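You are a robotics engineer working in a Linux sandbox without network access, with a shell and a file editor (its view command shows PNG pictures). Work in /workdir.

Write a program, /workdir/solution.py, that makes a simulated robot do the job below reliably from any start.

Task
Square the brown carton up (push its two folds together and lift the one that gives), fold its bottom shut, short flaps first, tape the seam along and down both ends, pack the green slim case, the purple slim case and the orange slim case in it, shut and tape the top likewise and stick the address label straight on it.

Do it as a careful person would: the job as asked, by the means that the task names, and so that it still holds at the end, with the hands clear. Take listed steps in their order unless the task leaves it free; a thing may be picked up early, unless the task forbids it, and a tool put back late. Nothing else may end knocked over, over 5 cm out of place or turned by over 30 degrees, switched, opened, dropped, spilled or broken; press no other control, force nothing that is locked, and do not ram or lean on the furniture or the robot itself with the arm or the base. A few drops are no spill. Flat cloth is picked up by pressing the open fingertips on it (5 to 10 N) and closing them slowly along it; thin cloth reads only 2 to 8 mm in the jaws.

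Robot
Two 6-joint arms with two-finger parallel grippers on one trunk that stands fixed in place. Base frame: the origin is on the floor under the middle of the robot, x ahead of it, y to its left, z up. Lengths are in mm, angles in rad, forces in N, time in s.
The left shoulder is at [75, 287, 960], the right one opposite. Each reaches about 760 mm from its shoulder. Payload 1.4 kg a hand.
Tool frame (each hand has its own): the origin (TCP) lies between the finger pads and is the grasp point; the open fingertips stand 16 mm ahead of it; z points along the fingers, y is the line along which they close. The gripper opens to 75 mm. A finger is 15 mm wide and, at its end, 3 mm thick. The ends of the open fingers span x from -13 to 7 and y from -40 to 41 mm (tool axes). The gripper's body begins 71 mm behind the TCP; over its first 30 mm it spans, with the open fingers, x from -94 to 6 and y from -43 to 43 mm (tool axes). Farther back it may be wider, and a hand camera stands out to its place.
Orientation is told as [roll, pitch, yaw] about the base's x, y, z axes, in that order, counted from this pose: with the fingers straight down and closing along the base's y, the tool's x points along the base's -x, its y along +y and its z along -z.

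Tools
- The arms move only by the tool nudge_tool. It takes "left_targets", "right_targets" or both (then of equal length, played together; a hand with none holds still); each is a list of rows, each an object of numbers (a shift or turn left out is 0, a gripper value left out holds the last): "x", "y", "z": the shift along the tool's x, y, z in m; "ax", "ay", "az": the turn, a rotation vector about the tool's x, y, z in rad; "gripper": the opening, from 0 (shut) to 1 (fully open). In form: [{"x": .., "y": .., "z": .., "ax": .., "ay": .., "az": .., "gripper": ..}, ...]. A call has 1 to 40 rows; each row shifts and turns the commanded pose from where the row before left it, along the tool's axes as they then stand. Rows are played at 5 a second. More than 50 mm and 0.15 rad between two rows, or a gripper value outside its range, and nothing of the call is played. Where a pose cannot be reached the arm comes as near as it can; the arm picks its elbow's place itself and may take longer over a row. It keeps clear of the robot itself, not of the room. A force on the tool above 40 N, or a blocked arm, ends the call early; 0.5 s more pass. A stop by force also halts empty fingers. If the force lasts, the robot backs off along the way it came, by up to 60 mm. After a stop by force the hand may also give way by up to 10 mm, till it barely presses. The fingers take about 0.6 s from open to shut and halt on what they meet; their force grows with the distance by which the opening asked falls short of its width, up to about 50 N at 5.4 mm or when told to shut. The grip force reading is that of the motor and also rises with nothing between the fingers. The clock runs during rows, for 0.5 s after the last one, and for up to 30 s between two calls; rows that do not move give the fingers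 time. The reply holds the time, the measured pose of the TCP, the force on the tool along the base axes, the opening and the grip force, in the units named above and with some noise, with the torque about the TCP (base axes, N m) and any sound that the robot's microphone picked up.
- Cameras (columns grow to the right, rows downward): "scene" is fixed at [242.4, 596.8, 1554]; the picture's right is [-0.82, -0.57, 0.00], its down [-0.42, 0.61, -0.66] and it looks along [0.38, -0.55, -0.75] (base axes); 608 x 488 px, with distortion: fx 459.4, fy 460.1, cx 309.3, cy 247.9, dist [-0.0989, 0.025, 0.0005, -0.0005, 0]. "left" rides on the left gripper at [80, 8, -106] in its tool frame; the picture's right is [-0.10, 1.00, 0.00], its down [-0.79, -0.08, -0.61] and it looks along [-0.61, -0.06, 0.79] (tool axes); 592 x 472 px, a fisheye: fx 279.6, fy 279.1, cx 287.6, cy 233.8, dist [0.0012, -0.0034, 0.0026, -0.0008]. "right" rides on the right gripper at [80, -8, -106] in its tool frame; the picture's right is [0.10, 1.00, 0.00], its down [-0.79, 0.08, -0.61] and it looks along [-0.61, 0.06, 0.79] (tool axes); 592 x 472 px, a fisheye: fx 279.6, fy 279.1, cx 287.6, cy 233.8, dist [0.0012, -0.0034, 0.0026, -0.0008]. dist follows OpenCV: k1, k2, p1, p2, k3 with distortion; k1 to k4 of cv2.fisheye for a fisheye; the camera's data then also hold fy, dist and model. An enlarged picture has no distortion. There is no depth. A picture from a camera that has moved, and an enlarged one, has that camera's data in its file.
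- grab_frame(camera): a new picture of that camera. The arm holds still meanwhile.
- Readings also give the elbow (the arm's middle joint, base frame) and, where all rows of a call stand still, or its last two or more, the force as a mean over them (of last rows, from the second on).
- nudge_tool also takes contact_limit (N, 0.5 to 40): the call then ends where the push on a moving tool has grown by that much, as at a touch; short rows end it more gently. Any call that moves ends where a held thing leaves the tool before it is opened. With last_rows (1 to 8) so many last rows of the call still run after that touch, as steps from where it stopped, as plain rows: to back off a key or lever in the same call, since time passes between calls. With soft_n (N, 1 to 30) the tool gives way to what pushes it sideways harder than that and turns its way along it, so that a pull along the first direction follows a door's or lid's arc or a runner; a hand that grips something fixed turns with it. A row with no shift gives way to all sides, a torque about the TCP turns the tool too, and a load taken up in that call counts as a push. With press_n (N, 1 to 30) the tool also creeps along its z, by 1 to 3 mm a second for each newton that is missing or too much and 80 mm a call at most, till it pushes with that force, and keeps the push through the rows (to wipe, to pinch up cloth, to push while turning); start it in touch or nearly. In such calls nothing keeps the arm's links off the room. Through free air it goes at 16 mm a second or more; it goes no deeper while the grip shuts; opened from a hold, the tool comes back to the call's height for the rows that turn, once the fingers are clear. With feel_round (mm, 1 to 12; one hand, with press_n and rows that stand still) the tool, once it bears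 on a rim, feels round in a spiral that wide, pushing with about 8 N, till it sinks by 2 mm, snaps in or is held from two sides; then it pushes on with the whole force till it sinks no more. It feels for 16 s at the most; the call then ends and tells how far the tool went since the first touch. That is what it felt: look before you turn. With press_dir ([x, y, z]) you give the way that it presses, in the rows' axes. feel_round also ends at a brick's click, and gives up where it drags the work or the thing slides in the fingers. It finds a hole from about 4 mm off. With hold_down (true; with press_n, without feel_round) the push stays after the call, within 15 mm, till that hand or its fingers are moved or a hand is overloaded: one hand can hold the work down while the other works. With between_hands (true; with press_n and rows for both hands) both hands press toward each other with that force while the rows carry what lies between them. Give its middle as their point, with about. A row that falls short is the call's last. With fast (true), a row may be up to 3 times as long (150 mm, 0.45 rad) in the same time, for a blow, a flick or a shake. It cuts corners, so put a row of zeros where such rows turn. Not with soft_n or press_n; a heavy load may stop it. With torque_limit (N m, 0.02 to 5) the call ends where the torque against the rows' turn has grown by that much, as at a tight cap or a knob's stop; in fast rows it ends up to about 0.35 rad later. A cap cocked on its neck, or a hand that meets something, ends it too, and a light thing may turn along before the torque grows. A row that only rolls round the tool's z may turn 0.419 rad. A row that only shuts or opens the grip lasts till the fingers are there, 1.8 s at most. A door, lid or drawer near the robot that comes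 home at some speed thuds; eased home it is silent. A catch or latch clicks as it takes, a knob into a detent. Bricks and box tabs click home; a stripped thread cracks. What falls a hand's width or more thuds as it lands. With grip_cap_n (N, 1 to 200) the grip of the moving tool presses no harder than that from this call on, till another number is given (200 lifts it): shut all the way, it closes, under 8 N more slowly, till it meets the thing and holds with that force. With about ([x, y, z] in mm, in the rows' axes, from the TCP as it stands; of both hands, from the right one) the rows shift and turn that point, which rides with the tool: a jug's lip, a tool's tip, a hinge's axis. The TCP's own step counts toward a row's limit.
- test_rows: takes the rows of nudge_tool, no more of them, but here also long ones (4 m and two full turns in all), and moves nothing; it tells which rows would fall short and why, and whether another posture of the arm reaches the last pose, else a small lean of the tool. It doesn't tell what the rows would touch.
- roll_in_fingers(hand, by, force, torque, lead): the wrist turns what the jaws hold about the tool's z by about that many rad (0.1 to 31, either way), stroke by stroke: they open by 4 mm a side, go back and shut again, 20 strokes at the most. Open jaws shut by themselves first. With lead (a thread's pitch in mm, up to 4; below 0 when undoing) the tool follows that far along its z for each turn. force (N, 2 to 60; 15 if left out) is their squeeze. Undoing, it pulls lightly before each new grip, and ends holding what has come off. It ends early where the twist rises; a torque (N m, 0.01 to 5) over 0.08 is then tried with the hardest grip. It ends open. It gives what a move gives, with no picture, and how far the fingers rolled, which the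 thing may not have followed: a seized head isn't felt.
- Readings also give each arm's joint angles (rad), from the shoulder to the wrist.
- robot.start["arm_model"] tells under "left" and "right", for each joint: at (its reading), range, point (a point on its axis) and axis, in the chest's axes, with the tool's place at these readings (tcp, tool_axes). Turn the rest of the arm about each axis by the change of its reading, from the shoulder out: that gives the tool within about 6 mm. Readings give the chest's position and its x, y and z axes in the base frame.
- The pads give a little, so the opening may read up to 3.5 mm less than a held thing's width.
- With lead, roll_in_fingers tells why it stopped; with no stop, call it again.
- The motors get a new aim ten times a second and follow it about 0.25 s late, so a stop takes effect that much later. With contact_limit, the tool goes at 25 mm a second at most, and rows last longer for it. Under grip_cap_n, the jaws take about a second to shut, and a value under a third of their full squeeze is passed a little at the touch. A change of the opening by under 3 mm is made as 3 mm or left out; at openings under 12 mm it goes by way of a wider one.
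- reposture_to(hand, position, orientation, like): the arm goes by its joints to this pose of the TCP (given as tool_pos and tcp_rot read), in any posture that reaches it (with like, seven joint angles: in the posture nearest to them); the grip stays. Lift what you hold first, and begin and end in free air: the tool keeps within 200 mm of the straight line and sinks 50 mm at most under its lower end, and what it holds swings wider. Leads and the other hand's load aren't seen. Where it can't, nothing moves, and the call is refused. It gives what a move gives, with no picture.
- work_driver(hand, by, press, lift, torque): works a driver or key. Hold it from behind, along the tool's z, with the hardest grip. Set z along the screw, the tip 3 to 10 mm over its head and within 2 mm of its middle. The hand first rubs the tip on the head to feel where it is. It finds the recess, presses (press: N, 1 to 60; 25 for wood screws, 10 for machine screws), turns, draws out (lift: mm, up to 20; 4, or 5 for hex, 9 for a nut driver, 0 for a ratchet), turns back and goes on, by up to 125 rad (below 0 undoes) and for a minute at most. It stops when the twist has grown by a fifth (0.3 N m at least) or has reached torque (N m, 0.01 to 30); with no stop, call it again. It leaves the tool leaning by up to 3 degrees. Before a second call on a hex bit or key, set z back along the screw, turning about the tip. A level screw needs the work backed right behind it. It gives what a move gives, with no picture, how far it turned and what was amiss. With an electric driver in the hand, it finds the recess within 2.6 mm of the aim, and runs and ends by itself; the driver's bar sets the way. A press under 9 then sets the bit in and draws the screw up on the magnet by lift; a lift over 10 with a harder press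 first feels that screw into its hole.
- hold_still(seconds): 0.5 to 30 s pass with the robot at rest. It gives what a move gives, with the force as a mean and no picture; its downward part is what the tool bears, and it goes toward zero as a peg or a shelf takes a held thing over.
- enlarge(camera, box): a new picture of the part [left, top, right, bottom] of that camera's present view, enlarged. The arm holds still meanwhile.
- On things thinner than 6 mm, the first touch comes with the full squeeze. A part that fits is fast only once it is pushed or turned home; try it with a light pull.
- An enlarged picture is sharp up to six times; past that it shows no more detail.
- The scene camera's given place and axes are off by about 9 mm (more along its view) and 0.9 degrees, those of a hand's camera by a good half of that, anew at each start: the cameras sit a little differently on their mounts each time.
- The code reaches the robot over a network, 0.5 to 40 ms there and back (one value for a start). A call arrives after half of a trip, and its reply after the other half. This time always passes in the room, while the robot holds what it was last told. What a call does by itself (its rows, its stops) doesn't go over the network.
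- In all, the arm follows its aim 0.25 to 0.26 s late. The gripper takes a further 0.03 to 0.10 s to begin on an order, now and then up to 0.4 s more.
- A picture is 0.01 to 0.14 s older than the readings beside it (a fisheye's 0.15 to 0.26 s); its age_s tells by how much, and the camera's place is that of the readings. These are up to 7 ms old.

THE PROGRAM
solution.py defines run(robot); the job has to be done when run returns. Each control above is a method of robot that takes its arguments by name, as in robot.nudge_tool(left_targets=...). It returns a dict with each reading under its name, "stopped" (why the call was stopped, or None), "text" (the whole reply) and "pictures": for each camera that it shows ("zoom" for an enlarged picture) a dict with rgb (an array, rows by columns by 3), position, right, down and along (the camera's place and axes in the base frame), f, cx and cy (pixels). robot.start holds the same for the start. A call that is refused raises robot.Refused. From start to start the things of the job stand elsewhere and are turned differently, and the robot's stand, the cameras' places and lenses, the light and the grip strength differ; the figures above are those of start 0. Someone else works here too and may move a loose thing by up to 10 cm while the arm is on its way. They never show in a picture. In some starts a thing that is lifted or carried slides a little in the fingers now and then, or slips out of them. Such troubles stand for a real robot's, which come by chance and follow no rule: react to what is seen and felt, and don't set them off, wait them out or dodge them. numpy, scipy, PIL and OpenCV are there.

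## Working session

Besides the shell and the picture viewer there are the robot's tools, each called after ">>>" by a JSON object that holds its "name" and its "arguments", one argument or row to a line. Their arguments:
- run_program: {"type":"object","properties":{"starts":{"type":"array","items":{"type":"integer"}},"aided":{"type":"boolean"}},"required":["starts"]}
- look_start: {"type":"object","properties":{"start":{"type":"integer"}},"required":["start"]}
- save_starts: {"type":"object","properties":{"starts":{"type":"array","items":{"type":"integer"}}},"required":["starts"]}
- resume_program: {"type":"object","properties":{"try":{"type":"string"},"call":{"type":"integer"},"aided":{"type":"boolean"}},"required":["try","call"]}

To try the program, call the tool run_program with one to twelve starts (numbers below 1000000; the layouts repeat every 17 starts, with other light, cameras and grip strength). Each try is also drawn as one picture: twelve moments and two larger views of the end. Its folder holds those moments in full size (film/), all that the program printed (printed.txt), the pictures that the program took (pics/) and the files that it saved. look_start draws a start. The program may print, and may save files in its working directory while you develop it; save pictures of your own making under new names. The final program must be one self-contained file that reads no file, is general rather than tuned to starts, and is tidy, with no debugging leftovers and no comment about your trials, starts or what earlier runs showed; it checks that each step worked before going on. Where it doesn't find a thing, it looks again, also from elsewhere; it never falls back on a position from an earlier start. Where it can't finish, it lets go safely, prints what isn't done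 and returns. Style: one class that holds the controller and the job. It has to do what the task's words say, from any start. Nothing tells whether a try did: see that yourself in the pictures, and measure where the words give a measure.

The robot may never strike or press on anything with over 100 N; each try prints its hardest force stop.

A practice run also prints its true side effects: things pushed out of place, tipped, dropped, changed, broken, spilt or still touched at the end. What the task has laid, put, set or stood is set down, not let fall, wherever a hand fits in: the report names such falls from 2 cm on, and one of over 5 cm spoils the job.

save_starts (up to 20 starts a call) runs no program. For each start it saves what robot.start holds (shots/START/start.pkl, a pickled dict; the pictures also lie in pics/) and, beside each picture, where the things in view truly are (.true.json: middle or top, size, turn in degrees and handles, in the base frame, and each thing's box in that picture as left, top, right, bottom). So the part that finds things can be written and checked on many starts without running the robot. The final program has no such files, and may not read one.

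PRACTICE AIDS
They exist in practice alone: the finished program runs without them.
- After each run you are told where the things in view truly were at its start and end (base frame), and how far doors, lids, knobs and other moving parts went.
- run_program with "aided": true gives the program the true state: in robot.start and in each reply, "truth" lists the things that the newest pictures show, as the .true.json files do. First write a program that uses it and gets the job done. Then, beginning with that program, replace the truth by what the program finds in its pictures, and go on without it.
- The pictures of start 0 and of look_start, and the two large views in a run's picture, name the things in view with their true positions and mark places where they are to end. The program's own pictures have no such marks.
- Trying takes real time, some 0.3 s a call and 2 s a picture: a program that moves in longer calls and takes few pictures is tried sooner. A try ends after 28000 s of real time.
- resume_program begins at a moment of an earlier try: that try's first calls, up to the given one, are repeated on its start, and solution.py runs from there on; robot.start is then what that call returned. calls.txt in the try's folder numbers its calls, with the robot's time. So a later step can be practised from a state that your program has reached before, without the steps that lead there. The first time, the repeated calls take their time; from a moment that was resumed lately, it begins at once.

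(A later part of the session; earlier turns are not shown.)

```bash
cd /workdir; cat src/6_open.py src/7_close.py
```

```text
    # ---- Squaring the carton and standing it up ----

    def take_stock(self):
        """Finds all things, and chooses where between them the carton is worked on."""
        shots = self.looks()
        for name in THINGS:
            self.find(name, shots=shots)
        self.table = self.places['flat carton'][2]
        self.gun_home = self.places['tape gun']
        outlines = {name: np.vstack(THINGS[name][1](*self.places[name])) for name in THINGS}
        right = np.vstack([outlines[name] for name in CASES]
                          + [lying(block((-57, 86), (-60, 60), (0,)), *self.places['address label'])])
        x = np.clip(min(points[:, 0].min() for points in outlines.values()) + 100, 385, 440)
        y = np.clip((right[:, 1] + 157 - .7 * abs(right[:, 0] - x + 32)).max(), 65, 110)
        self.work = vec(x, y, 23 + .09 * (x - 385))
        self.room = right[right[:, 0] < 570, 1].max(initial=-130), outlines['tape gun'][:, 1].min() - 10
        self.require(self.room[0] < 40, 'the table has no free room to work on the carton')
        self.packing = vec(max(x - 25, 385), np.clip(self.room[0] + 112, 15, 50), 0)

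    @staticmethod
    def tilted(hand, across, tilt, pitch):
        """Fingers down and closing along `across`, the wrist leaned to the hand's own side and back."""
        ahead = cross(across, UP)
        return turn(across, -pitch) @ leaned(-ahead, across * SIDE[hand] * tilt)

    def drag_flat(self):
        """Slides the flat carton by two fingertips to where there is room at both of its folds."""
        right, left = self.room
        goal = vec(max(self.work[0], 440), min(right + 275, (right + left) / 2 + 10), self.table, 0)

        def tips(place, height=0., force=ZERO):
            middle, ahead, across = axes_of(place)
            middle[2] = self.table + 10 + height
            return {hand: self.roomiest(hand, [Aim(middle + across * offset - ahead * 35, self.tilted(hand, across, 20, pitch),
                                                   force=force, grip=0) for pitch in range(18, -20, -3)])
                    for hand, offset in (('left', 160), ('right', -60))}

        for within in (14, 18, 22, 26):
            place = self.find('flat carton')
            if length(place[:2] - goal[:2]) < within and abs(place[3]) < .3 * within:
                return
            place = self.come_to(lambda: self.find('flat carton'), lambda found: tips(found, 70))
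            self.together(tips(place, 8))
            self.touch(tips(place), -UP, 6)
            starts = {hand: self.point(hand) - aim.p for hand, aim in tips(place).items()}
            path = [tips(place + share * (goal - place), force=-6 * UP) for share in (.33, .67, 1)]
            pull = {hand: path[-1][hand].p - aim.p for hand, aim in tips(place).items()}
            self.together(*({hand: shifted(aim, starts[hand], force=aim.force + 2.5 * pull[hand] / (length(pull[hand]) + 10))
                             for hand, aim in stage.items()} for stage in path), step=10)
            self.lift_off(*HANDS)
            self.places['flat carton'] = goal
            self.park(*HANDS)
        raise RuntimeError('the flat carton could not be slid into place')

    def lift_off(self, *hands, by=60 * UP):
        """Eases these hands' push where they are and lifts them."""
        eased = {hand: Aim(self.point(hand), self.aim[hand].R, self.aim[hand].at) for hand in hands}
        self.move(**{hand: [aim, shifted(aim, 12 * UP), shifted(aim, by)] for hand, aim in eased.items()}, step=15)

    def square(self):
        """Pushes the two folds together, lifts the right one as it gives, and bends the creases past square."""
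        gap = 19
        jig = vec(-1, gap / 2 + 2.2, 16)
        rest = (gap + 4.4) * sin(23)

        def at_folds(place, wide, height=0., squeeze=0., down=0.):
            middle, _, across = axes_of(place)
            middle[2] = self.table + height
            return {'left': Aim(middle + across * (196 + wide) + UP, self.tilted('left', across, 22, 0), TIP,
                                -across * squeeze - UP * down, 0),
                    'right': Aim(middle - across * (196 + wide) + UP * rest, self.tilted('right', across, 23, 0), jig,
                                 across * squeeze - UP * down, gap)}

        def grasped(place):
            """The place between the fingertips, which is nearer than the carton's where things crowd the hands."""
            places = [place - np.r_[back * axes_of(place)[1], 0] for back in (0, 12, 24, 36)]
            return max(places, key=lambda at: min(14, *(self.clearance(hand, aim, 'address label', 'tape gun')
                                                        for hand, aim in at_folds(at, 12).items())))

        place = grasped(self.come_to(lambda: self.find('flat carton'), lambda found: at_folds(grasped(found), 12, 70)))
        across = axes_of(place)[2]
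        self.together(at_folds(place, 12, 10))
        self.settle(*HANDS, within=2.5)
        self.touch(at_folds(place, 12), -UP, 3)
        floor = {hand: self.point(hand)[2] - aim.p[2] for hand, aim in at_folds(place, 0).items()}
        self.together({hand: shifted(aim, UP * floor[hand]) for hand, aim in at_folds(place, -2, 0, 4, 3).items()}, step=5)
        self.table += np.mean(list(floor.values()))
        left, right = self.point('left'), self.point('right')
        self.require(abs((left - right) @ across - 392) < 12, 'the fingertips missed the folds')
        for squeeze in (9, 16):
            self.move(**{hand: shifted(self.aim[hand], p=p, force=-SIDE[hand] * squeeze * across - 4 * UP)
                         for hand, p in zip(HANDS, (left, right))})
            self.require((self.point('left') - self.point('right')) @ across > 355, 'a fingertip slipped off its fold')
        crease = (left + right) / 2 - 25 * across
        crease[2] = right[2] - 6
        slide = np.clip(self.room[0] + 155, 75, 110) + 85 - crease[1]

        def opened(angle, rocked, squeeze, left_tilt, right_tilt, slid):
            """The folds of the carton opened by `angle` and rocked to the right about its lower crease."""
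            origin = crease + across * slide * slid
            a = origin + 217 * (across * cos(rocked) + UP * sin(rocked))
            c = origin + 168 * (UP * sin(angle - rocked) - across * cos(angle - rocked))
            c[2] = max(c[2], right[2])
            force = unit(c - a) * squeeze
            pitches = range(0, 50, 5) if angle > 20 else (0,)
            return {'left': self.roomiest('left', [Aim(a, self.tilted('left', across, left_tilt, pitch), TIP,
                                                       force - UP * (1 if rocked else 3)) for pitch in pitches]),
                    'right': self.roomiest('right', [Aim(c, self.tilted('right', across, right_tilt, pitch), jig,
                                                         -force - UP * (rocked > 0)) for pitch in pitches])}

        self.together(opened(8, 0, 16, 22, 23, 0), opened(15, 0, 15, 22, 28, 0), opened(25, 0, 12, 22, 35, 0), step=7)
        self.require(self.point('right')[2] > right[2] + 25 and min(length(self.push(hand)) for hand in HANDS) > 5,
                     'the fold did not rise')
        self.together(*(opened(*stage) for stage in ((40, 8, 8, 30, 42, .1), (60, 24, 6, 45, 50, .3), (90, 38, 4.5, 55, 55, .6),
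                                                     (110, 45, 4, 60, 58, .8), (128, 50, 4, 62, 60, 1))), step=10)
        self.call('hold_still', seconds=22)
        self.together(*(opened(*stage, 1) for stage in ((125, 64, 3, 58, 55), (121, 78, 3, 54, 50), (113, 92, 2, 49, 43),
                                                        (103, 101, 1, 45, 38))), step=7)
        left, right = (self.aim[hand]._replace(force=ZERO) for hand in HANDS)
        self.move([shifted(left, 25 * (across + UP)), shifted(left, 130 * across + 30 * UP, R=self.tilted('left', across, 45, 25))],
                  [shifted(right, 5 * UP - 15 * across), shifted(right, 90 * UP - 50 * across)], step=12)
        self.park(*HANDS)
        self.places['tube'] = vec(*(crease + across * (slide - 85) + (self.places['flat carton'] - place)[:3])[:2],
                                  self.table, place[3], 0, 0, 0, 0)
        self.require(abs(self.find_tube()[5]) < 14, 'the carton did not stay square')

    def find_tube(self):
        self.places['tube'] = self.follow(tube_shape, [self.places['tube']], TUBE_STEPS)
        return self.places['tube']

    def lies_open(self, lower):
        """Whether the carton lies on a short wall, with its far flaps at this angle."""
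        x, y, _, angle = self.places.get('carton', self.places['tube'])[:4]
        guesses = [vec(x + ahead, y, self.table, angle, lower, 0, 0, 0) for ahead in (0, 80)]
        place = self.match(tube_shape, guesses, TUBE_STEPS, self.looks())
        if place is not None:
            self.places['tube'] = place
        return place is not None

    def stand_up(self):
        """Takes the lying carton by the long flaps that face the robot and raises them in two strokes."""
        lower = self.places['tube'][4]
        middle = 52.3 if lower else 136.5

        def start(place):
            foot, ahead, across = axes_of(place)
            return vec(*(foot - 127 * ahead + 168 * sin(place[5]) * across)[:2], place[3])

        def ends(x, y, angle, raised, pitch, up=0., back=0., wide=0., grip=None):
            """Both hands at the long flaps' ends, the carton being raised from lying (0) to standing (90)."""
            end, ahead, across = axes_of((x, y, self.table + up + (middle + 126) * sin(raised) + 168 * cos(raised), angle))
            end -= back * (ahead * cos(raised) - UP * sin(raised))
            return {hand: Aim(end + SIDE[hand] * across * (86 + wide - 76 * sin(bent) * (1 - raised / 90)),
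                              turn(UP, 6 * (hand == 'right')) @ leaned(-ahead, (pitch - 90) * ahead), ZERO, grip=grip)
                    for hand, bent in zip(HANDS, self.places['tube'][6:])}

        first = start(self.come_to(self.find_tube, lambda found: ends(*start(found), 0, 62, 75, 32, 15, 44)))
        last = vec(self.work[0] + 45, max(self.work[1], 60), 6)
        half = vec(first[0] + 27, first[1], first[2] / 2)
        self.together(ends(*first, 0, 31, back=31))
        self.settle(*HANDS, within=2.5)
        self.together(ends(*first, 0, 31), step=12)
        self.grip_flaps(*HANDS)
        self.together(*(ends(*(first + share * (half - first)), 37 * share, 31 + 35 * share, up)
                        for share, up in ((.33, 5), (.67, 8), (1, 0))), step=15)
        for hand in HANDS:
            self.grip([hand], 16)
            self.go(hand, ends(*half, 37, 8)[hand])
            self.grip_flaps(hand)
        self.together(*(ends(*(half + share * (last - half)), 37 + 53 * share, 8 + 51 * share, up)
                        for share, up in ((.33, 10), (.67, 12), (1, 12), (1, -2))), step=15)
        self.grip(HANDS, 40)
        self.together(ends(*last, 90, 48, back=50))
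        self.park(*HANDS)
        self.places['carton'] = vec(last[0] - 55, last[1] - 6, self.table + middle, last[2], lower, 0, 0, 0, 0)

    def set_up(self):
        if 'tube' not in self.places:
            self.drag_flat()
            self.square()
        if 'carton' not in self.places or self.lies_open(0):
            self.stand_up()
        self.find_carton()

    def grip_flaps(self, *hands):
        self.grip(hands, 0, 20)
        self.require(all(self.opening(hand) > 1 for hand in hands), 'a hand missed its flap')

    def bring(self, to, within=14):
        """Moves the standing carton to this place and heading."""
        for _ in range(4):
            place = self.find_carton()
            if length(place[:2] - to[:2]) < within and abs(place[3] - to[2]) < .3 * within:
                return
            (self.carry if max(place[7:]) < 25 else self.shove)(to)
            self.park(*HANDS)
            self.places['carton'][[0, 1, 3]] = to
        raise RuntimeError('the carton could not be set in its place')

    def carry(self, to):
        """Carries the carton by its upright long flaps, and bends them out a little so that the short ones pass."""

        def ends(place, up=0., grip=None):
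            middle, u, v = axes_of(place)
            tops = {hand: middle - 15 * u + SIDE[hand] * v * (86 - 74 * sin(bent)) + UP * (50.5 + 74 * cos(bent) + up)
                    for hand, bent in zip(HANDS, place[7:])}
            return {hand: Aim(top, leaned(-u, -35 * u + 3 * SIDE[hand] * v), ZERO, grip=grip) for hand, top in tops.items()}

        place = self.come_to(self.find_carton, lambda found: ends(found, 65, 44))
        goal = np.r_[to[:2], place[2], to[2], place[4:]]
        self.together(ends(place, 35), ends(place), step=12)
        self.grip_flaps(*HANDS)
        self.together(ends(place, 10), *(ends(place + share * (goal - place), 10) for share in (.33, .67, 1)), step=12)
        self.settle(*HANDS, within=5)
        self.together(ends(goal, -1), step=6)
        self.grip(HANDS, 40)
        upright, v = np.r_[goal[:7], 0, 0], axes_of(goal)[2]
        self.together({hand: shifted(aim, 35 * SIDE[hand] * v, force=2.5 * SIDE[hand] * v) for hand, aim in ends(upright).items()},
                      step=10, rest=3)
        self.together(ends(upright), ends(upright, 60), step=15)

    def pinched(self, place, along, height, wide=0., force=0.):
        """Both closed fingertips on the long walls of the carton at this place and heading."""
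        spot, u, v = axes_of((*place[:2], self.table + height, place[2]))
        return {hand: Aim(spot + along * u + (90 + wide) * SIDE[hand] * v,
                          self.tilted(hand, v, 43, pitch) @ turn(UP, -SIDE[hand] * 10), TIP, -force * SIDE[hand] * v, 0)
                for hand, pitch in zip(HANDS, (5, 35))}

    def shove(self, to):
        """Slides the carton between two fingertips; its folded flaps keep it square."""
        height = self.places['carton'][2] - self.table + 20
        first = self.come_to(lambda: self.find_carton()[[0, 1, 3]], lambda found: self.pinched(found, 0, height + 90, 55))
        self.together(self.pinched(first, 0, height, 30), self.pinched(first, 0, height, 10))
        self.settle(*HANDS, within=2.5)
        self.together(*(self.pinched(first + share * (to - first), 0, height, 0, 3.5) for share in (0, .33, .67, 1)), step=6, swing=2)
        self.together(self.pinched(to, 0, height), self.pinched(to, 0, height + 8, 35), self.pinched(to, 0, height + 100, 60), step=15)

    # ---- Folding the flaps shut ----

    def box(self):
        return axes_of(self.places['carton'])

    def find_carton(self, *flaps, cameras=CAMERAS):
        """Follows the standing carton, whose upper flaps are as before, or else at one of these sets of angles."""
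        guesses = [np.r_[self.places['carton'][:5], angles] for angles in flaps or [self.places['carton'][5:]]]
        self.places['carton'] = self.follow(standing_shape, guesses, STANDING_STEPS, cameras)
        return self.places['carton']

    @staticmethod
    def skid(way, rise, swing=0., roll=0.):
        """Tool axes with which the fingers' sloping edge climbs from their tips toward `way` by `rise`."""
        edge = unit(way * cos(rise) + UP * sin(rise) + cross(UP, way) * np.tan(np.radians(swing)))
        side = unit(cross(UP, edge))
        return turn(edge, roll) @ np.column_stack([edge, side, cross(edge, side)]) @ np.array([SKID, Y, cross(SKID, Y)])

    def on_flap(self, flap, angle, lift=None, twist=None):
        """The fingers' sloping edge presses on the edge of a flap folded by `angle`, or hovers over it by `lift`."""
        middle, u, v = self.box()
        inward, away, high = {'far': (-u, 108, 47), 'near': (u, 108, 47), 'left': (-v, 86, 50.5), 'right': (v, 86, 50.5)}[flap]
        angles, *columns = np.transpose(FOLDS[flap])
        offset, rise, swing, roll, reach, force = (np.interp(angle, angles, column) for column in columns)
        side, face = cross(UP, inward), UP * sin(angle) - inward * cos(angle)
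        hinge = middle - inward * away + UP * high + side * offset
        R = self.skid(-v if flap == 'right' else inward, rise, swing + (self.twists[flap] if twist is None else twist), roll)
        tip = 86 * (UP * cos(angle) + inward * sin(angle)) + 2 * face - reach * R @ SKID
        tip -= side * (tip @ side) / 2
        if flap != 'right':
            tip += face * max(0, 2 - tip @ face)
        return Aim(hinge + tip + UP * (lift or 0), R, HEEL, -UP * force * (lift is None), 0)

    def fold(self, hand, flap, end, start=0):
        """Comes down on a flap's edge and folds it to this angle."""
        self.twists[flap] = max((0, -4, 4, -8, 8, -12, -16), key=lambda twist: min(
            .15, *(self.slack(hand, self.on_flap(flap, angle, twist=twist)) for angle, *_ in FOLDS[flap])))
        self.go(hand, self.on_flap(flap, start, 40), by_joints=True)
        self.go(hand, self.on_flap(flap, start, 8))
        self.settle(hand, within=3)
        self.go(hand, self.on_flap(flap, start, 0), self.on_flap(flap, start), step=8)
        self.fold_on(hand, flap, start, end)

    def fold_on(self, hand, flap, start, end):
        """Follows the flap's arc stage by stage, and presses harder wherever the flap stays behind."""
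        extra = 0.
        for angle in np.linspace(start, end, (end - start) // 12 + 2):
            aim = self.on_flap(flap, angle)
            for _ in range(4):
                self.go(hand, shifted(aim, force=aim.force - extra * UP), step=8)
                behind = self.point(hand)[2] - aim.p[2]
                extra = np.clip(extra + .25 * (behind - 5), 0, 8)
                if behind < 10:
                    break
            self.require(behind < 16, f'the {flap} flap did not fold')

    def fold_short_flaps(self):
        """Folds both short flaps, and the right long one over them to keep them down."""
        left, right = self.find_carton()[7:]
        self.fold('left', 'far', 110)
        self.call('hold_still', seconds=10)
        middle, u, v = self.box()
        self.go('left', *(self.on_flap('far', angle, 8) for angle in (95, 80, 60)),
                Aim(middle + 175 * UP + 40 * (v - u), leaned(v, 25 * v - 20 * u)))
        self.find_carton((62, 0, left, right))
        self.fold('left', 'near', 105)
        self.find_carton((105, 125, left, right), cameras=('scene', 'right'))
        self.fold('right', 'right', 44)
        middle, u, v = self.box()
        self.go('left', shifted(self.on_flap('near', 105, 0), 125 * UP + 42 * v), step=12)
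        self.park('left')
        self.fold_on('right', 'right', 44, 88)
        self.go('right', self.on_flap('right', 60, 15), self.on_flap('right', 30, 30))
        self.find_carton((86, 88, left, 45))

    def fold_last_flap(self):
        """Folds the left long flap, which takes the right one along; the right hand stays on the seam."""
        bent = int(min(self.places['carton'][7], 88))
        self.fold('right', 'left', 90, bent if bent > 15 else 0)
        self.find_carton((90, 90, 90, 85), cameras=('scene', 'left'))

    def hold_seam(self):
        """Draws the right hand back till it only just spans the seam, while the left one pins the flap that it leaves."""
        middle, u, v = self.box()
        pin = Aim(middle - 60 * u + 28 * v + 52.5 * UP, leaned(u + v, 35 * v - 30 * u))
        self.go('left', shifted(pin, 60 * UP + 70 * v - 20 * u), by_joints=True)
        self.touch({'left': shifted(pin, 12 * UP)}, -UP, 10)
        seat = shifted(self.aim['right'], p=self.point('right'), force=-3 * UP)
        goal = middle + 12 * u + 20 * v + UP * (seat.p[2] - middle[2])
        self.go('right', seat, shifted(seat, p=goal, force=2.5 * unit(goal - seat.p) - 3 * UP), step=8)
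        self.go('right', shifted(seat, p=np.r_[self.point('right')[:2], goal[2]], force=-11 * UP))
        self.lift_off('left', by=50 * UP + 90 * v - 30 * u)
        self.park('left')
        self.find_carton((90, 90, 90, 85), cameras=('scene', 'left'))
```

```bash
cd /workdir; cat src/90_pack.py src/91_label.py
```

```text
    # ---- Turning the carton over and packing it ----

    def turn_over(self):
        """Pinches the long walls under the carton's centre of weight and lifts, so that it swings onto its bottom."""
        pinched = self.pinched
        first = self.come_to(lambda: self.find_carton(SHUT)[[0, 1, 3]], lambda found: pinched(found, -16, 200, 55))
        last = self.packing
        self.together(pinched(first, -16, 102, 30), pinched(first, -16, 102, 10))
        self.settle(*HANDS, within=2.5)
        self.together(pinched(first, -16, 102, 0, 2), pinched(first, -16, 102, 0, 9), step=5)
        self.require(abs(length(self.point('left') - self.point('right')) - 180) < 12, 'the fingertips missed the walls')
        for height in (130, 160, 190):
            self.together(pinched(first, -16, height, 0, 9), step=8, rest=2)
            self.require(length(self.point('left') - self.point('right')) > 168, 'the fingertips slid off the walls')
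        self.together(pinched((first + last) / 2, -22, 190, 0, 9), pinched(last, -30, 180, 0, 9), step=8, swing=3, rest=4)
        self.together(*(pinched(last, along, height, 0, 9) for along, height in ((-30, 135), (-8, 112), (16, 84))), step=6)
        self.together(pinched(last, 16, 86, 0, 1), pinched(last, 16, 95, 35), pinched(last, 0, 210, 60), step=15)
        self.park(*HANDS)
        self.places['carton'] = vec(*last[:2], self.table + 52.3, last[2], 90, 0, 0, 0, 0)

    def tape_is_up(self):
        return np.median(self.see_tape(np.r_[self.box()[0][:2], self.table + 189])[1]) > .25

    def set_upright(self):
        """Turns the carton onto its taped bottom, from whichever side it stands or lies on."""
        if not self.lies_open(90):
            self.places['carton'][[2, 4]] = self.table + 136.5, 0
            self.find_carton(SHUT)
            if self.tape_is_up():
                self.turn_over()
        if self.lies_open(90):
            self.stand_up()
        self.places['carton'][[2, 4]] = self.table + 52.3, 90
        self.find_carton(OPEN)
        self.require(not self.tape_is_up(), 'the carton did not turn over')

    def on_case(self, place, height=0., grip=None, along=22, least=0):
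        """The right hand on a lying case, leaned toward its shoulder no more than it has to be."""
        middle, ahead, _ = axes_of(place)
        middle[2] = self.table + 16 + height
        back = unit((60 - middle[0], -300 - middle[1], 0))
        ahead *= np.sign(ahead @ (.6 * back - Y))
        return self.roomiest('right', [Aim(middle + along * ahead, leaned(ahead, lean * back), TIP, grip=grip)
                                       for lean in range(least, 46, 2)], .05)

    def is_at_hand(self, place, leeway=0):
        """Whether the upright hand reaches a case here, clear of the label's feeder and of the carton being packed."""
        aim, carton = self.on_case(place, 0, 68), vec(*self.packing[:2], self.table + 52.3, self.packing[2])
        return aim.R[2, 2] < -cos(7 + leeway) and self.clearance('right', aim, 'address label', carton=carton) > 6 - leeway

    def draw_case(self, name):
        """Draws a case by one fingertip toward the right shoulder and past the carton, which makes way if need be."""

        def on_top(place, height=0.):
            return self.on_case(place, 22 + height, 0, 0, 16)

        self.find_carton()
        if min(self.clearance('right', on_top(self.places[name], height), 'carton') for height in (0, 90)) < 10:
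            self.bring(self.packing + (0, 90, 0))
        place = self.come_to(lambda: self.find(name), lambda found: {'right': on_top(found, 90)})
        way = unit((60 - place[0], -300 - place[1] - 3 * max(place[1] + 190 - self.packing[1], 0), 0, 0))
        place = place - 4 * way
        self.go('right', on_top(place, 12))
        self.settle('right', within=3)
        self.touch({'right': on_top(place, -4)}, -UP, 5)
        self.places[name] = place + way * np.clip(self.reach_to(place) - 470, 45, 110)
        goal = on_top(self.places[name], self.point('right')[2] - self.table - 38)
        self.go('right', shifted(goal, force=2 * way[:3] - 5 * UP), step=8)
        self.lift_off('right', by=100 * UP)
        self.park('right')

    @staticmethod
    def reach_to(place):
        return length(place[:2] - (60, -300))

    def in_carton(self, aside, height, grip=None):
        """The right hand's fingertips at this height over the table, its body clear of the carton's flaps."""
        middle, u, v = self.box()
        pitch, ahead = (np.interp(height, (70, 120, 170, 220), column) for column in ((-2, 3, 13, 20), (-7, -2, 8, 8)))
        middle[2] = self.table + height
        lean = np.interp(aside, (-36, -10, 10, 38), (12, 0, 0, -7))
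        return self.roomiest('right', [Aim(middle + ahead * u + aside * v, leaned(-u, lean * v - (pitch + more) * u), grip=grip)
                                       for more in range(0, 16, 2)], .03)

    def take_case(self, name):
        for _ in range(6):
            if self.is_at_hand(self.find(name)):
                break
            self.draw_case(name)
        self.bring(self.packing, 25)
        place = self.come_to(lambda: self.find(name), lambda found: {'right': self.on_case(found, 110, 68)})
        self.require(self.is_at_hand(place, 6), f'the {name} lies out of reach')
        self.go('right', self.on_case(place, 35, 68))
        self.settle('right', within=2)
        self.go('right', self.on_case(place, 0, 68), step=12)
        self.settle('right', within=2.5)
        self.require(self.has_arrived('right'), f'the hand did not get down round the {name}')
        self.grip(['right'], 0, 25)
        self.require(33 < self.opening('right') < 58, f'the hand missed the {name}')
        self.held['right'] = name
        self.go('right', self.on_case(place, 30), self.on_case(place, 90), step=15)

    def put_case_back(self, name):
        place = self.places[name]
        self.go('right', self.on_case(place, 120), by_joints=True)
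        self.go('right', self.on_case(place, 25), self.on_case(place, -2), step=10)
        self.grip(['right'], 68)
        self.go('right', self.on_case(place, 110))

    def put_case(self, name, aside):
        """Lowers the held case to the carton's floor, or else onto the cases that lie there, and lets it go."""
        _, u, v = self.box()
        self.go('right', shifted(self.in_carton(0, 255), -200 * v - 40 * u), by_joints=True)
        self.go('right', self.in_carton(0, 255))
        earlier = self.places['carton']
        if (abs(self.find_carton(cameras=('scene', 'left')) - earlier)[:4] < (8, 8, 1, 3)).all():
            self.places['carton'] = earlier
        for heights in (255, 220, 170), (120, 80):
            self.go('right', *(self.in_carton(aside, height) for height in heights), step=15)
            self.settle('right', within=3)
            self.require(self.has_arrived('right', 10), f'the {name} met the carton')
        for nudge in (0, 5, -5, 10, -10, 0):
            self.go('right', self.in_carton(aside + nudge, 62), self.in_carton(aside + nudge, 40), step=6)
            if self.point('right')[2] < self.table + 51:
                self.go('right', self.in_carton(aside + nudge, 21), step=6)
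            if self.point('right')[2] < self.table + 38:
                break
        self.require(self.point('right')[2] < self.table + 72, f'the {name} did not go into the carton')
        self.held['right'] = None
        self.aim_here('right')
        self.grip(['right'], self.opening('right') + 11 if len(self.packed) < 2 else max(self.opening('right') + 5, 52))
        self.leave_carton()
        self.grip(['right'], 0, 25)
        if self.opening('right') > 20:
            self.held['right'] = name
            raise RuntimeError(f'the {name} stuck in the fingers')

    def leave_carton(self):
        """Takes the right hand up out of the carton, if it is in it."""
        along, aside, _ = self.on_carton('right')
        heights = [height for height in (62, 120, 170, 220) if self.table + height > self.point('right')[2]]
        if abs(along) < 100 and abs(aside) < 75 and heights:
            self.go('right', *(self.in_carton(aside, height, None if self.held['right'] or height < 100 else 0)
                               for height in heights), step=14)

    def look_inside(self):
        """Notes which cases lie on the carton's floor, and how far to the left of its middle."""
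        self.go('right', self.in_carton(0, 255, 0), by_joints=True)
        self.go('right', self.in_carton(0, 225), rest=2)
        shot, (middle, u, v) = self.look('right'), self.box()
        starts = [np.r_[(middle + 15 * u + aside * v)[:2], self.table + 7, self.places['carton'][3]] for aside in (-55, 0, 55)]
        for name in CASES:
            place, quality = max((fit([shot], THINGS[name][0], case_shape, start, (8, 8, 0, 4), 130) for start in starts),
                                 key=lambda found: found[1])
            if quality > .4 and (abs((place[:3] - middle) @ np.c_[u, v]) < (70, 85)).all():
                self.packed[name] = (place[:3] - middle) @ v
        return sorted(self.packed.values())

    def spread_cases(self, aside):
        """Goes down beside the packed cases and opens the fingers in the middle, which pushes the cases to the walls."""
        self.go('right', *(self.in_carton(aside, height, 0) for height in (170, 120, 55)))
        self.settle('right', within=2)
        self.go('right', self.in_carton(aside, 19), step=8)
        self.require(self.point('right')[2] < self.table + 34, 'the fingers found no gap between the cases')
        self.go('right', *(self.in_carton(0, 21, opening) for opening in (20, 35, 48, 56)), rest=4)
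        self.grip(['right'], 45)
        self.leave_carton()

    def pack(self):
        """Lays a case along each long wall and the third one between them."""
        self.bring(self.packing)
        self.find('address label')
        spreads = 0
        for _ in range(7):
            taken = self.look_inside()
            if len(taken) == 3:
                return self.park('right')
            if spreads < 2 and len(taken) == 2 and 62 < taken[1] - taken[0] < 111:
                self.spread_cases(np.mean(taken))
                spreads += 1
            elif spreads < 2 and len(taken) == 1 and abs(taken[0]) < 24:
                self.spread_cases(-36 if taken[0] > 0 else 38)
                spreads += 1
            else:
                name = min(set(CASES) - set(self.packed), key=lambda name: self.reach_to(self.places[name]))
                self.park('right')
                self.take_case(name)
                self.put_case(name, np.mean(taken) if len(taken) == 2 else -36 if taken and taken[0] > 0 else 38)
        raise RuntimeError('the cases did not all go in')

    # ---- Labelling ----

    @staticmethod
    def pinch(p, ahead, pitch, grip=None):
        """The right hand's fingertips at p, one above the other, pointing ahead and down by `pitch`."""
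        z, x = ahead * cos(pitch) - UP * sin(pitch), cross(ahead, UP)
        return Aim(p, np.column_stack([x, cross(z, x), z]), grip=grip)

    def at_feeder(self, back, up, pitch=20, grip=None):
        """The right hand at the end of the label that stands out from its feeder."""
        middle, ahead, _ = axes_of(self.places['address label'])
        middle[2] = self.table + 75 + up
        return self.pinch(middle - (42 + back) * ahead, ahead, pitch, grip)

    def on_label(self, along, aside, height):
        middle, u, v = self.box()
        return Aim(middle + along * u + (43 + aside) * v + (52.5 + height) * UP, leaned(v, 15 * v - 8 * u), grip=0)

    def take_label(self):
        """Pinches the label's free end and peels it off."""
        self.come_to(lambda: self.find('address label'), lambda _: {'right': self.at_feeder(40, 60, 45, 30)})
        self.go('right', self.at_feeder(35, 8, 25))
        self.settle('right', within=2)
        self.go('right', self.at_feeder(0, 0), step=10)
        self.settle('right', within=2)
        self.grip(['right'], 0)
        self.held['right'] = 'address label'
        self.go('right', *(self.at_feeder(*stage) for stage in ((0, 12), (5, 40, 25), (15, 80, 30), (25, 130, 30))), step=8)

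    def put_label_back(self):
        self.go('right', self.at_feeder(0, 130, 30), by_joints=True)
        self.go('right', self.at_feeder(0, 50, 25), self.at_feeder(0, 4), step=8)
        self.grip(['right'], 20)
        self.go('right', self.at_feeder(40, 4), self.at_feeder(40, 130, 45), step=10)

    def label_in_fingers(self):
        """How far the label is shifted and twisted in the fingers."""
        p, R = forward('right', self.joints('right'))

        def see(shots):
            shots = [dict(shot, screens=[]) for shot in shots]
            sits, quality = fit(shots, 'white', lambda *sits: [held_label(*sits) @ R.T + p], ZERO, (4, 4, 3), 110)
            return sits if quality > .55 else None

        sits = self.search(see, ('scene', 'left'))
        if sits is None:
            self.held['right'] = None
            raise RuntimeError('the label is not in the fingers')
        return sits

    def lay_label(self):
        """Lays the label along the seam on the left flap, far end first."""
        aside = along = twist = 0.

        def over_place(back, height, grip=None):
            middle, u, v = self.box()
            aim = self.pinch(middle - (42 + back) * u + 43 * v + (52.5 + height) * UP, u, 30, grip)
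            return aim._replace(R=aim.R @ turn(Y, -twist), at=TIP + (aside, 0, along))

        self.find_carton(SHUT, cameras=('scene', 'left'))
        self.go('right', shifted(over_place(0, 115), -130 * self.box()[2]), over_place(0, 95))
        self.find_carton(cameras=('scene', 'left'))
        aside, along, twist = self.label_in_fingers()
        self.go('right', over_place(-12, 80))
        self.settle('right', within=1.5)
        self.go('right', over_place(-14, 58), over_place(-4, 35), over_place(0, 14), step=8)
        self.go('left', self.on_label(35, 30, 70), by_joints=True)
        self.touch({'left': self.on_label(35, 0, 10)}, -UP, 6)
        self.go('right', over_place(0, 19, 14), rest=4)
        self.held['right'], self.labelled = None, True
        self.go('right', over_place(15, 16), over_place(40, 16), step=6)
        self.go('right', over_place(50, 60), shifted(over_place(30, 120), -120 * self.box()[2]))
        self.lift_off('left')
        self.park('right')

    def press_label(self):
        """Presses the label down all over, from its middle line outward."""
        self.go('left', self.on_label(35, 0, 60), by_joints=True)
        self.touch({'left': self.on_label(35, 0, 10)}, -UP, 6)
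        top = self.on_carton('left')[2]
        self.lift_off('left', by=15 * UP)
        for aside, way in (0, -1), (-26, 1), (26, -1):
            dabs = [self.on_label(way * along, aside, top) for along in (-45, -22, 0, 22, 45)]
            self.go('left', *(shifted(dab, up * UP, force=-force * UP) for dab in dabs
                              for up, force in ((12, 0), (0, 0), (0, 7), (0, 7), (0, 0), (12, 0))), step=12)
        self.retreat('left')
        self.park('left')

    def label_is_on(self):
        """Looks whether the label lies on the carton's top, in line with its edges."""
        shots, carton, (middle, _, v) = self.looks(), self.places['carton'], self.box()
        place, quality = fit(shots, 'white', label_shape, np.r_[middle + 43 * v - 22.5 * UP, carton[3]], (10, 10, 0, 3), 130)
        carton = self.match(standing_shape, [carton], STANDING_STEPS, [dict(shot, screens=label_shape(*place)) for shot in shots])
        if quality < .6 or carton is None:
            return False
        middle, u, v = axes_of(carton)
        return abs(place[3] - carton[3]) < 8 and (abs((place[:3] - middle) @ np.c_[u, v]) < (56, 54)).all()

    def label(self):
        if not self.labelled:
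            self.take_label()
            self.lay_label()
        self.press_label()
        self.require(self.label_is_on(), 'the label does not lie straight on the carton')
```

```bash
cd /workdir; cat src/1_vision.py; sed -n 1,244p src/2_shapes.py | grep -v '^\s*$' | head -230
```

```text
# Joint angles (degrees) from which the cameras are calibrated; the first is the resting place.
SURVEY = {
    'left': [(-68, -42, 134, 56, 47, -86), (38, 31, 63, 74, 137, -82), (66, 38, 102, 63, 160, -56),
             (-11, -34, 149, -18, 90, -53), (48, 6, 161, -60, 143, -48), (56, 40, 61, 77, 158, 80),
             (39, 40, 46, 73, 130, 79), (44, 17, 76, 79, 105, 95), (43, 13, 65, 71, 91, 46),
             (-41, 1, 161, -31, 24, 109), (-18, 15, 161, -63, 59, 57), (12, -37, 153, -32, 71, 101),
             (-24, 24, 47, 79, 57, -25)],
    'right': [(0, -25, 116, 66, 75, 0), (52, 46, 61, 57, 149, -70), (66, 32, 49, 78, 160, -20),
              (43, -26, 107, 42, 94, -68), (12, -26, 104, 50, 55, -87), (59, 27, 145, -78, 142, -88),
              (46, 34, 137, -66, 103, -76), (-10, -37, 149, -3, 61, -32), (48, 16, 135, -63, 77, 82),
              (12, -1, 115, 70, 17, 72), (40, 30, 54, 73, 75, 92), (60, 14, 85, 60, 112, 107),
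              (55, 57, 43, 59, 148, 44)]}
# Further postures from which either hand looks for what did not show.
LOOKOUTS = (-25, -38, 128, 62, 78, -30), (14, 5, 95, 62, 88, 0), (35, 0, 95, 70, 105, 40)
# Likely size of each camera's errors: six joint offsets, shift and twist of the mount, focal length.
SPREAD = np.array([[.03] * 6 + [4.] * 3 + [.006] * 3 + [.005]] * 2 + [[0.] * 6 + [7.] * 3 + [.01] * 3 + [.005]])


def pixels(shot, local):
    """Pixels of points given in the camera's axes."""
    off_axis = np.hypot(local[..., 0], local[..., 1]) + 1e-9
    k = shot['dist']
    if shot['model'] == 'fisheye':
        angle = np.arctan2(off_axis, local[..., 2])
        radius = angle * np.polyval([*k[::-1], 1], np.minimum(angle, 1.4) ** 2)
    else:
        radius = off_axis / np.maximum(local[..., 2], .01 * off_axis)
        radius = radius * np.polyval([k[1], k[0], 1], np.minimum(radius, 1.2) ** 2)
    scale = vec(shot['f'], shot['fy']) / (1 + shot['stretch'])
    return local[..., :2] * (radius / off_axis)[..., None] * scale + (shot['cx'], shot['cy'])


def project(shot, points):
    return pixels(shot, (np.asarray(points, float) - shot['place']) @ shot['axes'])


def rays(shot, where):
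    """Unit rays in the camera's axes through these pixels."""
    K = np.array([[shot['f'], 0, shot['cx']], [0, shot['fy'], shot['cy']], [0, 0, 1]])
    undistort = cv2.fisheye.undistortPoints if shot['model'] == 'fisheye' else cv2.undistortPoints
    flat = undistort(np.asarray(where, float).reshape(-1, 1, 2), K, np.array(shot['dist'], float))[:, 0]
    along = np.column_stack([flat, np.ones(len(flat))])
    return along / np.linalg.norm(along, axis=1, keepdims=True)


def block(xs, ys, zs):
    return np.array([(x, y, z) for x in xs for y in ys for z in zs], float)


def rod(a, b, radius):
    side = unit(cross(b - a, vec(.3, .5, .8)))
    ring = [radius * (side * cos(t) + cross(unit(b - a), side) * sin(t)) for t in range(0, 360, 45)]
    return np.array([a + (b - a) * t + r for t in np.linspace(0, 1, 4) for r in ring])


def robot_parts(hand, q, opening):
    """Point clouds of the arm's convex parts: fingers, rail and motor first."""
    places, axes, p, R = chain(hand, q)
    profile = ((16, -5, 2), (-12, -31, 7), (-33, -50, 16), (-51, -95, 24), (-70, -95, 26))
    parts = [np.vstack([block((x, 7), (s * opening / 2, s * (opening / 2 + thick)), (z,)) for z, x, thick in pair])
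             for s in (1, -1) for pair in zip(profile, profile[1:])]
    parts += [block((-97, -45, 7), (-44, 0, 44), (-68, -92)), rod(vec(-46, 0, -90), vec(-46, 0, -200), 34),
              rod(vec(-20, 8 * SIDE[hand], -126), vec(105, 8 * SIDE[hand], -126), 22)]
    links = [rod(places[i] - 30 * unit(places[i + 1] - places[i]), places[i + 1] + 30 * unit(places[i + 1] - places[i]), 52)
             for i in (1, 2, 3)]
    bend = places[2] + turn(axes[2], -45) @ (places[3] - places[2]) * .3
    links += [np.vstack([rod(places[2], bend, 55), rod(bend, places[3], 45)]),
              rod(places[4], places[4] + 102 * SIDE[hand] * axes[4], 38)]
    return [part @ R.T + p for part in parts] + links


def hidden(shot, margin):
    """Where the arms, or the screens named in the picture, hide the room."""
    mask = np.zeros(shot['rgb'].shape[:2], np.uint8)
    parts = [part for hand, (q, opening) in shot['arms'].items()
             for part in robot_parts(hand, q, opening)[:9 if hand == shot['camera'] else None]]
    for part in parts + shot.get('screens', []):
        local = (part - shot['place']) @ shot['axes']
        local = local[local[:, 2] > .1 * np.linalg.norm(local, axis=1)]
        if len(local) > 2:
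            cv2.fillConvexPoly(mask, cv2.convexHull(pixels(shot, local).astype(np.int32)), 1)
    return cv2.dilate(mask, np.ones((2 * margin + 1,) * 2, np.uint8)) > 0


def features(shot):
    """Rays and descriptors of the picture's landmarks."""
    grey = cv2.resize(cv2.cvtColor(shot['rgb'], cv2.COLOR_RGB2GRAY), None, fx=2, fy=2, interpolation=cv2.INTER_CUBIC)
    free = cv2.resize((~hidden(shot, 20)).astype(np.uint8), None, fx=2, fy=2, interpolation=cv2.INTER_NEAREST)
    points, looks = cv2.SIFT_create(1500, contrastThreshold=.02, enable_precise_upscale=True).detectAndCompute(grey, free)
    if len(points) < 2:
        return np.tile(UP, (2, 1)), np.zeros((2, 128), np.float32)
    return rays(shot, np.array([point.pt for point in points]) / 2 - .25), np.sqrt(looks / looks.sum(1, keepdims=True))


def matches(a, b):
    """Index pairs of the landmarks that two pictures share."""
    alike = a['looks'] @ b['looks'].T
    j = alike.argmax(1)
    second, first = np.partition(alike, -2, 1)[:, -2:].T
    i = np.flatnonzero((alike.argmax(0)[j] == np.arange(len(j))) & (1 - first < .6 * (1 - second)))
    A, B = a['rays'][i], b['rays'][j[i]]
    skew = np.cross(A @ a['axes'].T, B @ b['axes'].T) @ unit(a['place'] - b['place'] + 1e-6)
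    keep = (A[:, 2] > .3) & (B[:, 2] > .3) & (abs(skew) < .15)
    if keep.sum() < 15:
        return []
    i, A, B = i[keep], A[keep], B[keep]
    agree = cv2.findEssentialMat(A[:, :2] / A[:, 2:], B[:, :2] / B[:, 2:], np.eye(3), cv2.RANSAC, .999, .004)[1]
    return [] if agree is None or agree.sum() < 14 else [(k, j[k]) for k in i[agree.ravel() > 0]]


def sightings(shots):
    """Picture number, landmark number and ray for each sighting of a landmark seen at least three times."""
    leader, groups = {}, {}

    def root(key):
        while leader.setdefault(key, key) != key:
            key = leader[key]
        return key

    shots = [dict(shot, **dict(zip(('rays', 'looks'), features(shot)))) for shot in shots]
    for a in range(len(shots)):
        for b in range(a):
            for i, j in matches(shots[a], shots[b]):
                leader[root((a, i))] = root((b, j))
    for key in list(leader):
        groups.setdefault(root(key), []).append(key)
    tracks = [[key for key in group if sum(key[0] == other[0] for other in group) == 1] for group in groups.values()]
    tracks = [t for t in tracks if len(t) >= 3 and np.ptp([shots[a]['place'] for a, _ in t], axis=0).max() > 60]
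    if len(tracks) < 40:
        raise RuntimeError('too few landmarks to calibrate the cameras')
    seen = [(a, n, shots[a]['rays'][i]) for n, track in enumerate(tracks) for a, i in track]
    return [np.array(column) for column in zip(*seen)]


def ray_misses(origins, directions, landmark, weights):
    """Each ray's angular miss of the point nearest to all rays of its landmark."""
    across = (np.eye(3) - directions[:, :, None] * directions[:, None]) * weights[:, None, None]
    terms = np.concatenate([across, across @ origins[:, :, None]], 2)
    sums = np.add.reduceat(terms, np.flatnonzero(np.diff(landmark, prepend=-1)))
    points = np.linalg.solve(sums[:, :, :3] + 1e-9 * np.eye(3), sums[:, :, 3:])[landmark, :, 0] - origins
    return points / np.linalg.norm(points, axis=1, keepdims=True) - directions
def ramp(values, zero, one):
    return np.clip((values - zero) / (one - zero), 0, 1)
def table_colour(shot):
    """The commonest colourless shade on the table in this picture."""
    where = project(shot, block(np.arange(360, 640, 8), np.arange(-380, 580, 8), (TABLE,))).round().astype(int)
    where = where[((where >= 0) & (where < shot['rgb'].shape[1::-1])).all(1)]
    where = where[~hidden(shot, 5)[where[:, 1], where[:, 0]]]
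    colours = np.log(cv2.blur(shot['rgb'], (3, 3))[where[:, 1], where[:, 0]] + 3.)
    colours = colours[colours[:, 1] > np.percentile(colours[:, 1], 80) - .45]
    warmth = colours[:, 0] - colours[:, 2]
    return np.median(colours[warmth < np.percentile(warmth, 15) + .12], 0)
def likeness(shot, kind):
    """Per pixel: 1 where it has the colour of `kind`, -1 where it has not, 0 where the picture cannot tell."""
    raw = cv2.GaussianBlur(shot['rgb'].astype(np.float32), (0, 0), .8)
    red, green, blue = np.moveaxis(np.log(raw + 3) - shot['table'], 2, 0)
    a, b = red - green, green - blue
    lit = ramp(np.maximum(red, green), -1.5, -1.1)
    if kind == 'card':
        match = (2 * ramp(b, .07, .23) * ramp(a, -.05, .05) - 1) * ramp(a, .6, .5) * lit
    elif kind == 'red':
        match = 2 * ramp(a - b, .2, .45) * ramp(a, .25, .45) * ramp(b, -.25, -.15) * lit - 1
    elif kind == 'orange':
        match = 2 * ramp(a, .3, .5) * ramp(a - .6 * b, .1, .25) * ramp(b, .15, .3) - 1
    elif kind == 'green':
        match = 2 * ramp(a, -.08, -.22) * ramp(green, -.1, -.3) - 1
    elif kind == 'purple':
        match = 2 * ramp(b, -.1, -.3) * ramp(a, 0, .08) - 1
    elif kind == 'dark':
        match = ramp(np.maximum(red, green), -.15, -.4)
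    else:
        white = ramp(blue, .12, .32) * ramp(abs(b), .25, .15)
        match = 2 * cv2.morphologyEx(white, cv2.MORPH_CLOSE, np.ones((7, 7))) - 1
    return (match * ~hidden(shot, 3) * (raw.max(2) > 6)).astype(np.float32)
def sample(shot, image, points):
    """The image's values at a grid of points in the room; 0 outside the picture."""
    ahead = (points - shot['place']) @ shot['axes'][:, 2] > .3 * np.linalg.norm(points - shot['place'], axis=-1)
    return cv2.remap(image, project(shot, points).astype(np.float32), None, cv2.INTER_LINEAR) * ahead.astype(np.float32)
def plane(centre, u, v, half_u, half_v, step):
    a, b = np.meshgrid(np.arange(-half_u, half_u + 1, step), np.arange(-half_v, half_v + 1, step))
    return centre + a[..., None] * u + b[..., None] * v
def sweep(shots, kind, size, centre, reach):
    """Middle and heading of the level rectangle near `centre` that best shows the colour, with none of it around.
    What is white has to be framed by the dark feeder as well.
    """
    maps = [likeness(shot, kind) for shot in shots]
    frames = [(kind == 'white') * likeness(shot, 'dark') / 2 - np.maximum(image, 0) for shot, image in zip(shots, maps)]
    inner, outer = (tuple(side // 4 + rim | 1 for side in size) for rim in (0, 10))
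    best = []
    for angle in range(-90, 90, 6):
        grid = plane(centre, *turn(UP, angle)[:, :2].T, reach, reach, 4)
        votes, frame = (sum(sample(shot, image, grid) for shot, image in zip(shots, images)) for images in (maps, frames))
        within, around = (cv2.boxFilter(frame, -1, box, normalize=False) for box in (inner, outer))
        score = cv2.blur(votes, inner) + (around - within) / (np.prod(outer) - np.prod(inner))
        score[(grid[..., 0] < 190) & (abs(grid[..., 1]) < 480)] = -9
        best.append((score.max(), *grid.reshape(-1, 3)[score.argmax()], angle))
    return np.array(max(best)[1:])
def window(shot, kind, centre, radius):
    """The colour's likeness as a lens without distortion would see it round `centre`, and that lens."""
    ahead = unit(centre - shot['place'])
    right = unit(cross(shot['axes'][:, 1], ahead))
    axes = np.column_stack([right, cross(ahead, right), ahead])
    distance = max(length(centre - shot['place']), .7 * radius)
    grid = plane(shot['place'] + distance * ahead, right, axes[:, 1], radius, radius, radius / 200)[:401, :401]
    return sample(shot, likeness(shot, kind), grid), shot['place'], axes, 200 * distance / radius
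def outline(view, parts):
    image, place, axes, focal = view
    mask = np.zeros(image.shape, np.uint8)
    for part in parts:
        local = (part - place) @ axes
        corners = 200 + focal * local[:, :2] / np.maximum(local[:, 2:], 20)
        cv2.fillConvexPoly(mask, cv2.convexHull((16 * corners).astype(np.int32)), 1, cv2.LINE_8, 4)
    return mask
def fit(shots, kind, shape, start, steps, radius):
    """The values near `start` for which the convex parts of shape(*values) best cover the colour in all pictures.
    Also gives the share of the shape that shows the colour, from -1 to 1, in the pictures that see it.
    """
    views = [window(shot, kind, np.vstack(shape(*start)).mean(0), radius) for shot in shots]
    def score(values):
        parts = shape(*values)
        return sum(np.vdot(view[0], outline(view, parts)) for view in views)
    values, best = np.array(start, float), score(start)
    for scale in .5 ** np.arange(6):
        for _ in range(12):
            before = values
            for step in np.diag(steps)[np.nonzero(steps)] * scale:
                for trial in (values + step, values - step):
                    if (found := score(trial)) > best + 30 * scale:
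                        values, best = trial, found
                        break
            if values is before:
                break
    masks = [outline(view, shape(*values)) for view in views]
    seen = sum(np.vdot(abs(view[0]), mask) for view, mask in zip(views, masks))
    return values, best / max(seen, .25 * max(mask.sum() for mask in masks), 1)
def lying(points, x, y, z, angle):
    """Points of a thing's own frame, for that thing at this place and heading."""
    return points @ turn(UP, angle).T + vec(x, y, z)
def axes_of(place):
    """A thing's origin, and the level directions along and across its heading."""
    return vec(*place[:3]), *turn(UP, place[3])[:, :2].T
def disc(x, y, radius, zs):
    return np.array([(x + radius * cos(t), y + radius * sin(t), z) for t in range(0, 360, 20) for z in zs])
def carton_panels(centre, u, v, w, upper=(0, 0, 0, 0), lower=(0, 0, 0, 0)):
    """Walls and flaps of the carton, whose axis is w; the flaps' angles are those at +u, -u, +v and -v."""
    panels = []
    walls = ((u, 113, v, 88, 47), (-u, 113, v, 88, 47), (v, 88, u, 113, 50.5), (-v, 88, u, 113, 50.5))
    for (out, away, along, half, high), *angles in zip(walls, upper, lower):
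        edge = centre + out * away + np.outer((-1, 1), along) * half
        hinge = centre + out * away + np.outer((-1, 1), along) * (half - 9)
        panels.append(np.vstack([edge + w * high, edge - w * high]))
        for end, angle in zip((w, -w), angles):
            panels.append(np.vstack([hinge + end * high, hinge + end * (high + 86 * cos(angle)) - out * 86 * sin(angle)]))
    return panels
def flat_shape(*place):
    return [lying(block((-135.5, 135.5), (-194, 194), (1, 10)), *place)]
def tube_shape(x, y, z, angle, lower, lean, left, right):
    """The carton lying on a short wall, open toward the robot, its long walls leaning to the left by `lean`."""
    foot, ahead, v = axes_of((x, y, z, angle))
    u = UP * cos(lean) + v * sin(lean)
    return carton_panels(foot + 113 * u, u, v, -ahead, (0, 0, left, right), (lower,) * 4)
def standing_shape(x, y, z, angle, lower, *upper):
    """The carton with its axis upright, z being the height of its walls' middle."""
    middle, u, v = axes_of((x, y, z, angle))
    return carton_panels(middle, u, v, UP, upper, (lower,) * 4)
def case_shape(*place):
    halves = (77, 18, 11), (69, 26, 11), (69, 18, 19), (73.5, 22.5, 15.5)
    return [lying(np.vstack([block((-a, a), (-b, b), (19 - c, 19 + c)) for a, b, c in halves]), *place)]
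def gun_shape(*place):
    """The tape gun's red parts, handle and hub; its origin is under the handle's middle and it heads for its roller."""
    return [lying(block((-62, 62), (-11, 11), (17, 41)), *place), lying(disc(126, 25, 37, (55, 57)), *place)]
def label_shape(*place):
    return [lying(block((-57, 57), (-38, 38), (75,)), *place)]
def held_label(aside, along, twist):
    """The label as it droops from the fingers, in the tool's frame."""
    return block((-38, 38), (0,), (-15, 99)) @ (turn(Y, twist) @ turn(X, -9)).T + TIP + (aside, 0, along)
# Colour, shape, size and height of the patch to search for, and the radius that holds the thing.
THINGS = {'flat carton': ('card', flat_shape, (271, 386), 8, 280), 'tape gun': ('red', gun_shape, (124, 24), 35, 190),
          'address label': ('white', label_shape, (114, 76), 75, 110),
          **{colour + ' case': (colour, case_shape, (150, 50), 25, 130) for colour in ('green', 'purple', 'orange')}}
CASES = ('green case', 'purple case', 'orange case')
# The corners of the boxes that hold each thing, in its own frame.
BOXES = {'carton': [((-114, -89, -137), (114, 89, 137))], 'address label': [((-57, -60, 0), (86, 60, 80))],
         'tape gun': [((-62, -12, 0), (70, 12, 42)), ((70, -50, 0), (245, 80, 58))],
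         **dict.fromkeys(CASES, [((-77, -26, 0), (77, 26, 38))])}
OPEN, SHUT = (0, 0, 0, 0), (90, 90, 90, 90)
TUBE_STEPS, STANDING_STEPS = (30, 30, 0, 5, 0, 5, 5, 5), (20, 20, 0, 4, 0, 0, 0, 4, 4)
def leftover(shots, kind, parts, radius):
    """How much of the colour shows just outside these parts, as a share of what shows inside."""
    outside = inside = 0
    for shot in shots:
        view = window(shot, kind, np.vstack(parts).mean(0), radius)
        mask = outline(view, parts)
        rim = cv2.dilate(mask, np.ones((41, 41))) - cv2.dilate(mask, np.ones((7, 7)))
        outside += (view[0][rim > 0] > .5).sum()
        inside += (view[0][mask > 0] > .5).sum()
    return outside / max(inside, 1)
def tape_shown(shots, top, u, v):
    """For the near end, the seam and the far end: how much warmer or shinier than the card beside it each seen bit is."""
    faces = (-u, -UP, (12, 26, 40)), (UP, u, range(-100, 101, 20)), (u, -UP, (12, 26, 40))
    shown = [{} for _ in faces]
    for shot in shots:
        colours = cv2.split(np.log(cv2.blur(shot['rgb'], (3, 3)) + np.float32(3)) - np.float32(shot['table']))
        free = np.float32(~hidden(shot, 3))
        for bits, (out, along, places) in zip(shown, faces):
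            for place in places:
                centre = top + 113.5 * u * (out @ u) + along * place
                grids = [plane(centre + aside * v, along, v, 3, 10, 2) for aside in (0, 48, -48)]
                middle, *sides = (vec(*(np.median(sample(shot, image, grid)) for image in colours), sample(shot, free, grid).mean())
                                  for grid in grids)
                sides = [side for side in sides if side[3] > .8 and side[0] - side[2] > .15]
                if sides and middle[3] > .8 and unit(shot['place'] - centre) @ out > .2 + .4 * out[2]:
                    red, green, blue, _ = middle - np.mean(sides, 0)
                    bits[place] = max(bits.get(place, -1), red + max(-blue, red - green))
    return [np.array(list(bits.values())) for bits in shown]
# How the fingers' sloping edge meets each flap as it folds: the flap's angle, the offset along its hinge, the edge's
# rise, swing and roll, the flap's distance from the fingertips, and the downward force.
FOLDS = {'far': ((0, -10, 11, 15, 10, 34, 9), (12, -10, 11, 15, 10, 32, 9), (45, -10, 11, 15, 10, 26, 7),
                 (75, -10, 14, 15, 10, 22, 5), (90, -10, 32, 13, 9, 22, 5), (120, -10, 47, 9, 6, 22, 5)),
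         'near': ((0, -12, 12, 18, -18, 34, 9), (12, -12, 12, 18, -18, 32, 9), (45, -12, 13, 18, -18, 26, 7),
                  (70, -12, 17, 18, -18, 22, 5), (85, -12, 22, 18, -18, 22, 6), (110, -12, 22, 18, -18, 22, 10)),
         'left': ((0, 0, 13, 0, 18, 32, 11), (12, 0, 13, 0, 18, 32, 11), (30, 5, 13, 0, 15, 30, 9),
                  (50, 10, 13, 0, 12, 28, 9), (90, 20, 13, 0, 7, 24, 12)),
         'right': ((0, 60, -14, 0, 14, 22, 8), (20, 60, -14, 0, 14, 22, 9), (40, 60, -6, 0, 12, 22, 9),
                   (90, 40, 14, 0, 8, 18, 6))}
SKID, HEEL = unit((-45, 0, -49)), vec(-5, 0, 16)
# The tape gun in the left hand: its roller and its hub.
ROLLER, HUB = vec(186.5, 34.5, 0), disc(80, -25, 37, (-31,))
# The convex parts of each held thing, in the tool's frame.
HELD = {'tape gun': [block((-108, 16), (-11, 11), (-16, 8)), np.vstack([disc(80, -25, 56, (-33, 25)), disc(186, 30, 16, (-33, 25))])],
        'address label': [held_label(0, 0, 0)], **dict.fromkeys(CASES, [block((-101, 57), (-27, 27), (-7, 33))])}
# The weight of each held thing, and its centre in the tool's frame.
WEIGHTS = {'tape gun': (4.3, vec(75, -15, 0)), **dict.fromkeys(CASES, (.6, vec(-22, 0, 12)))}
```

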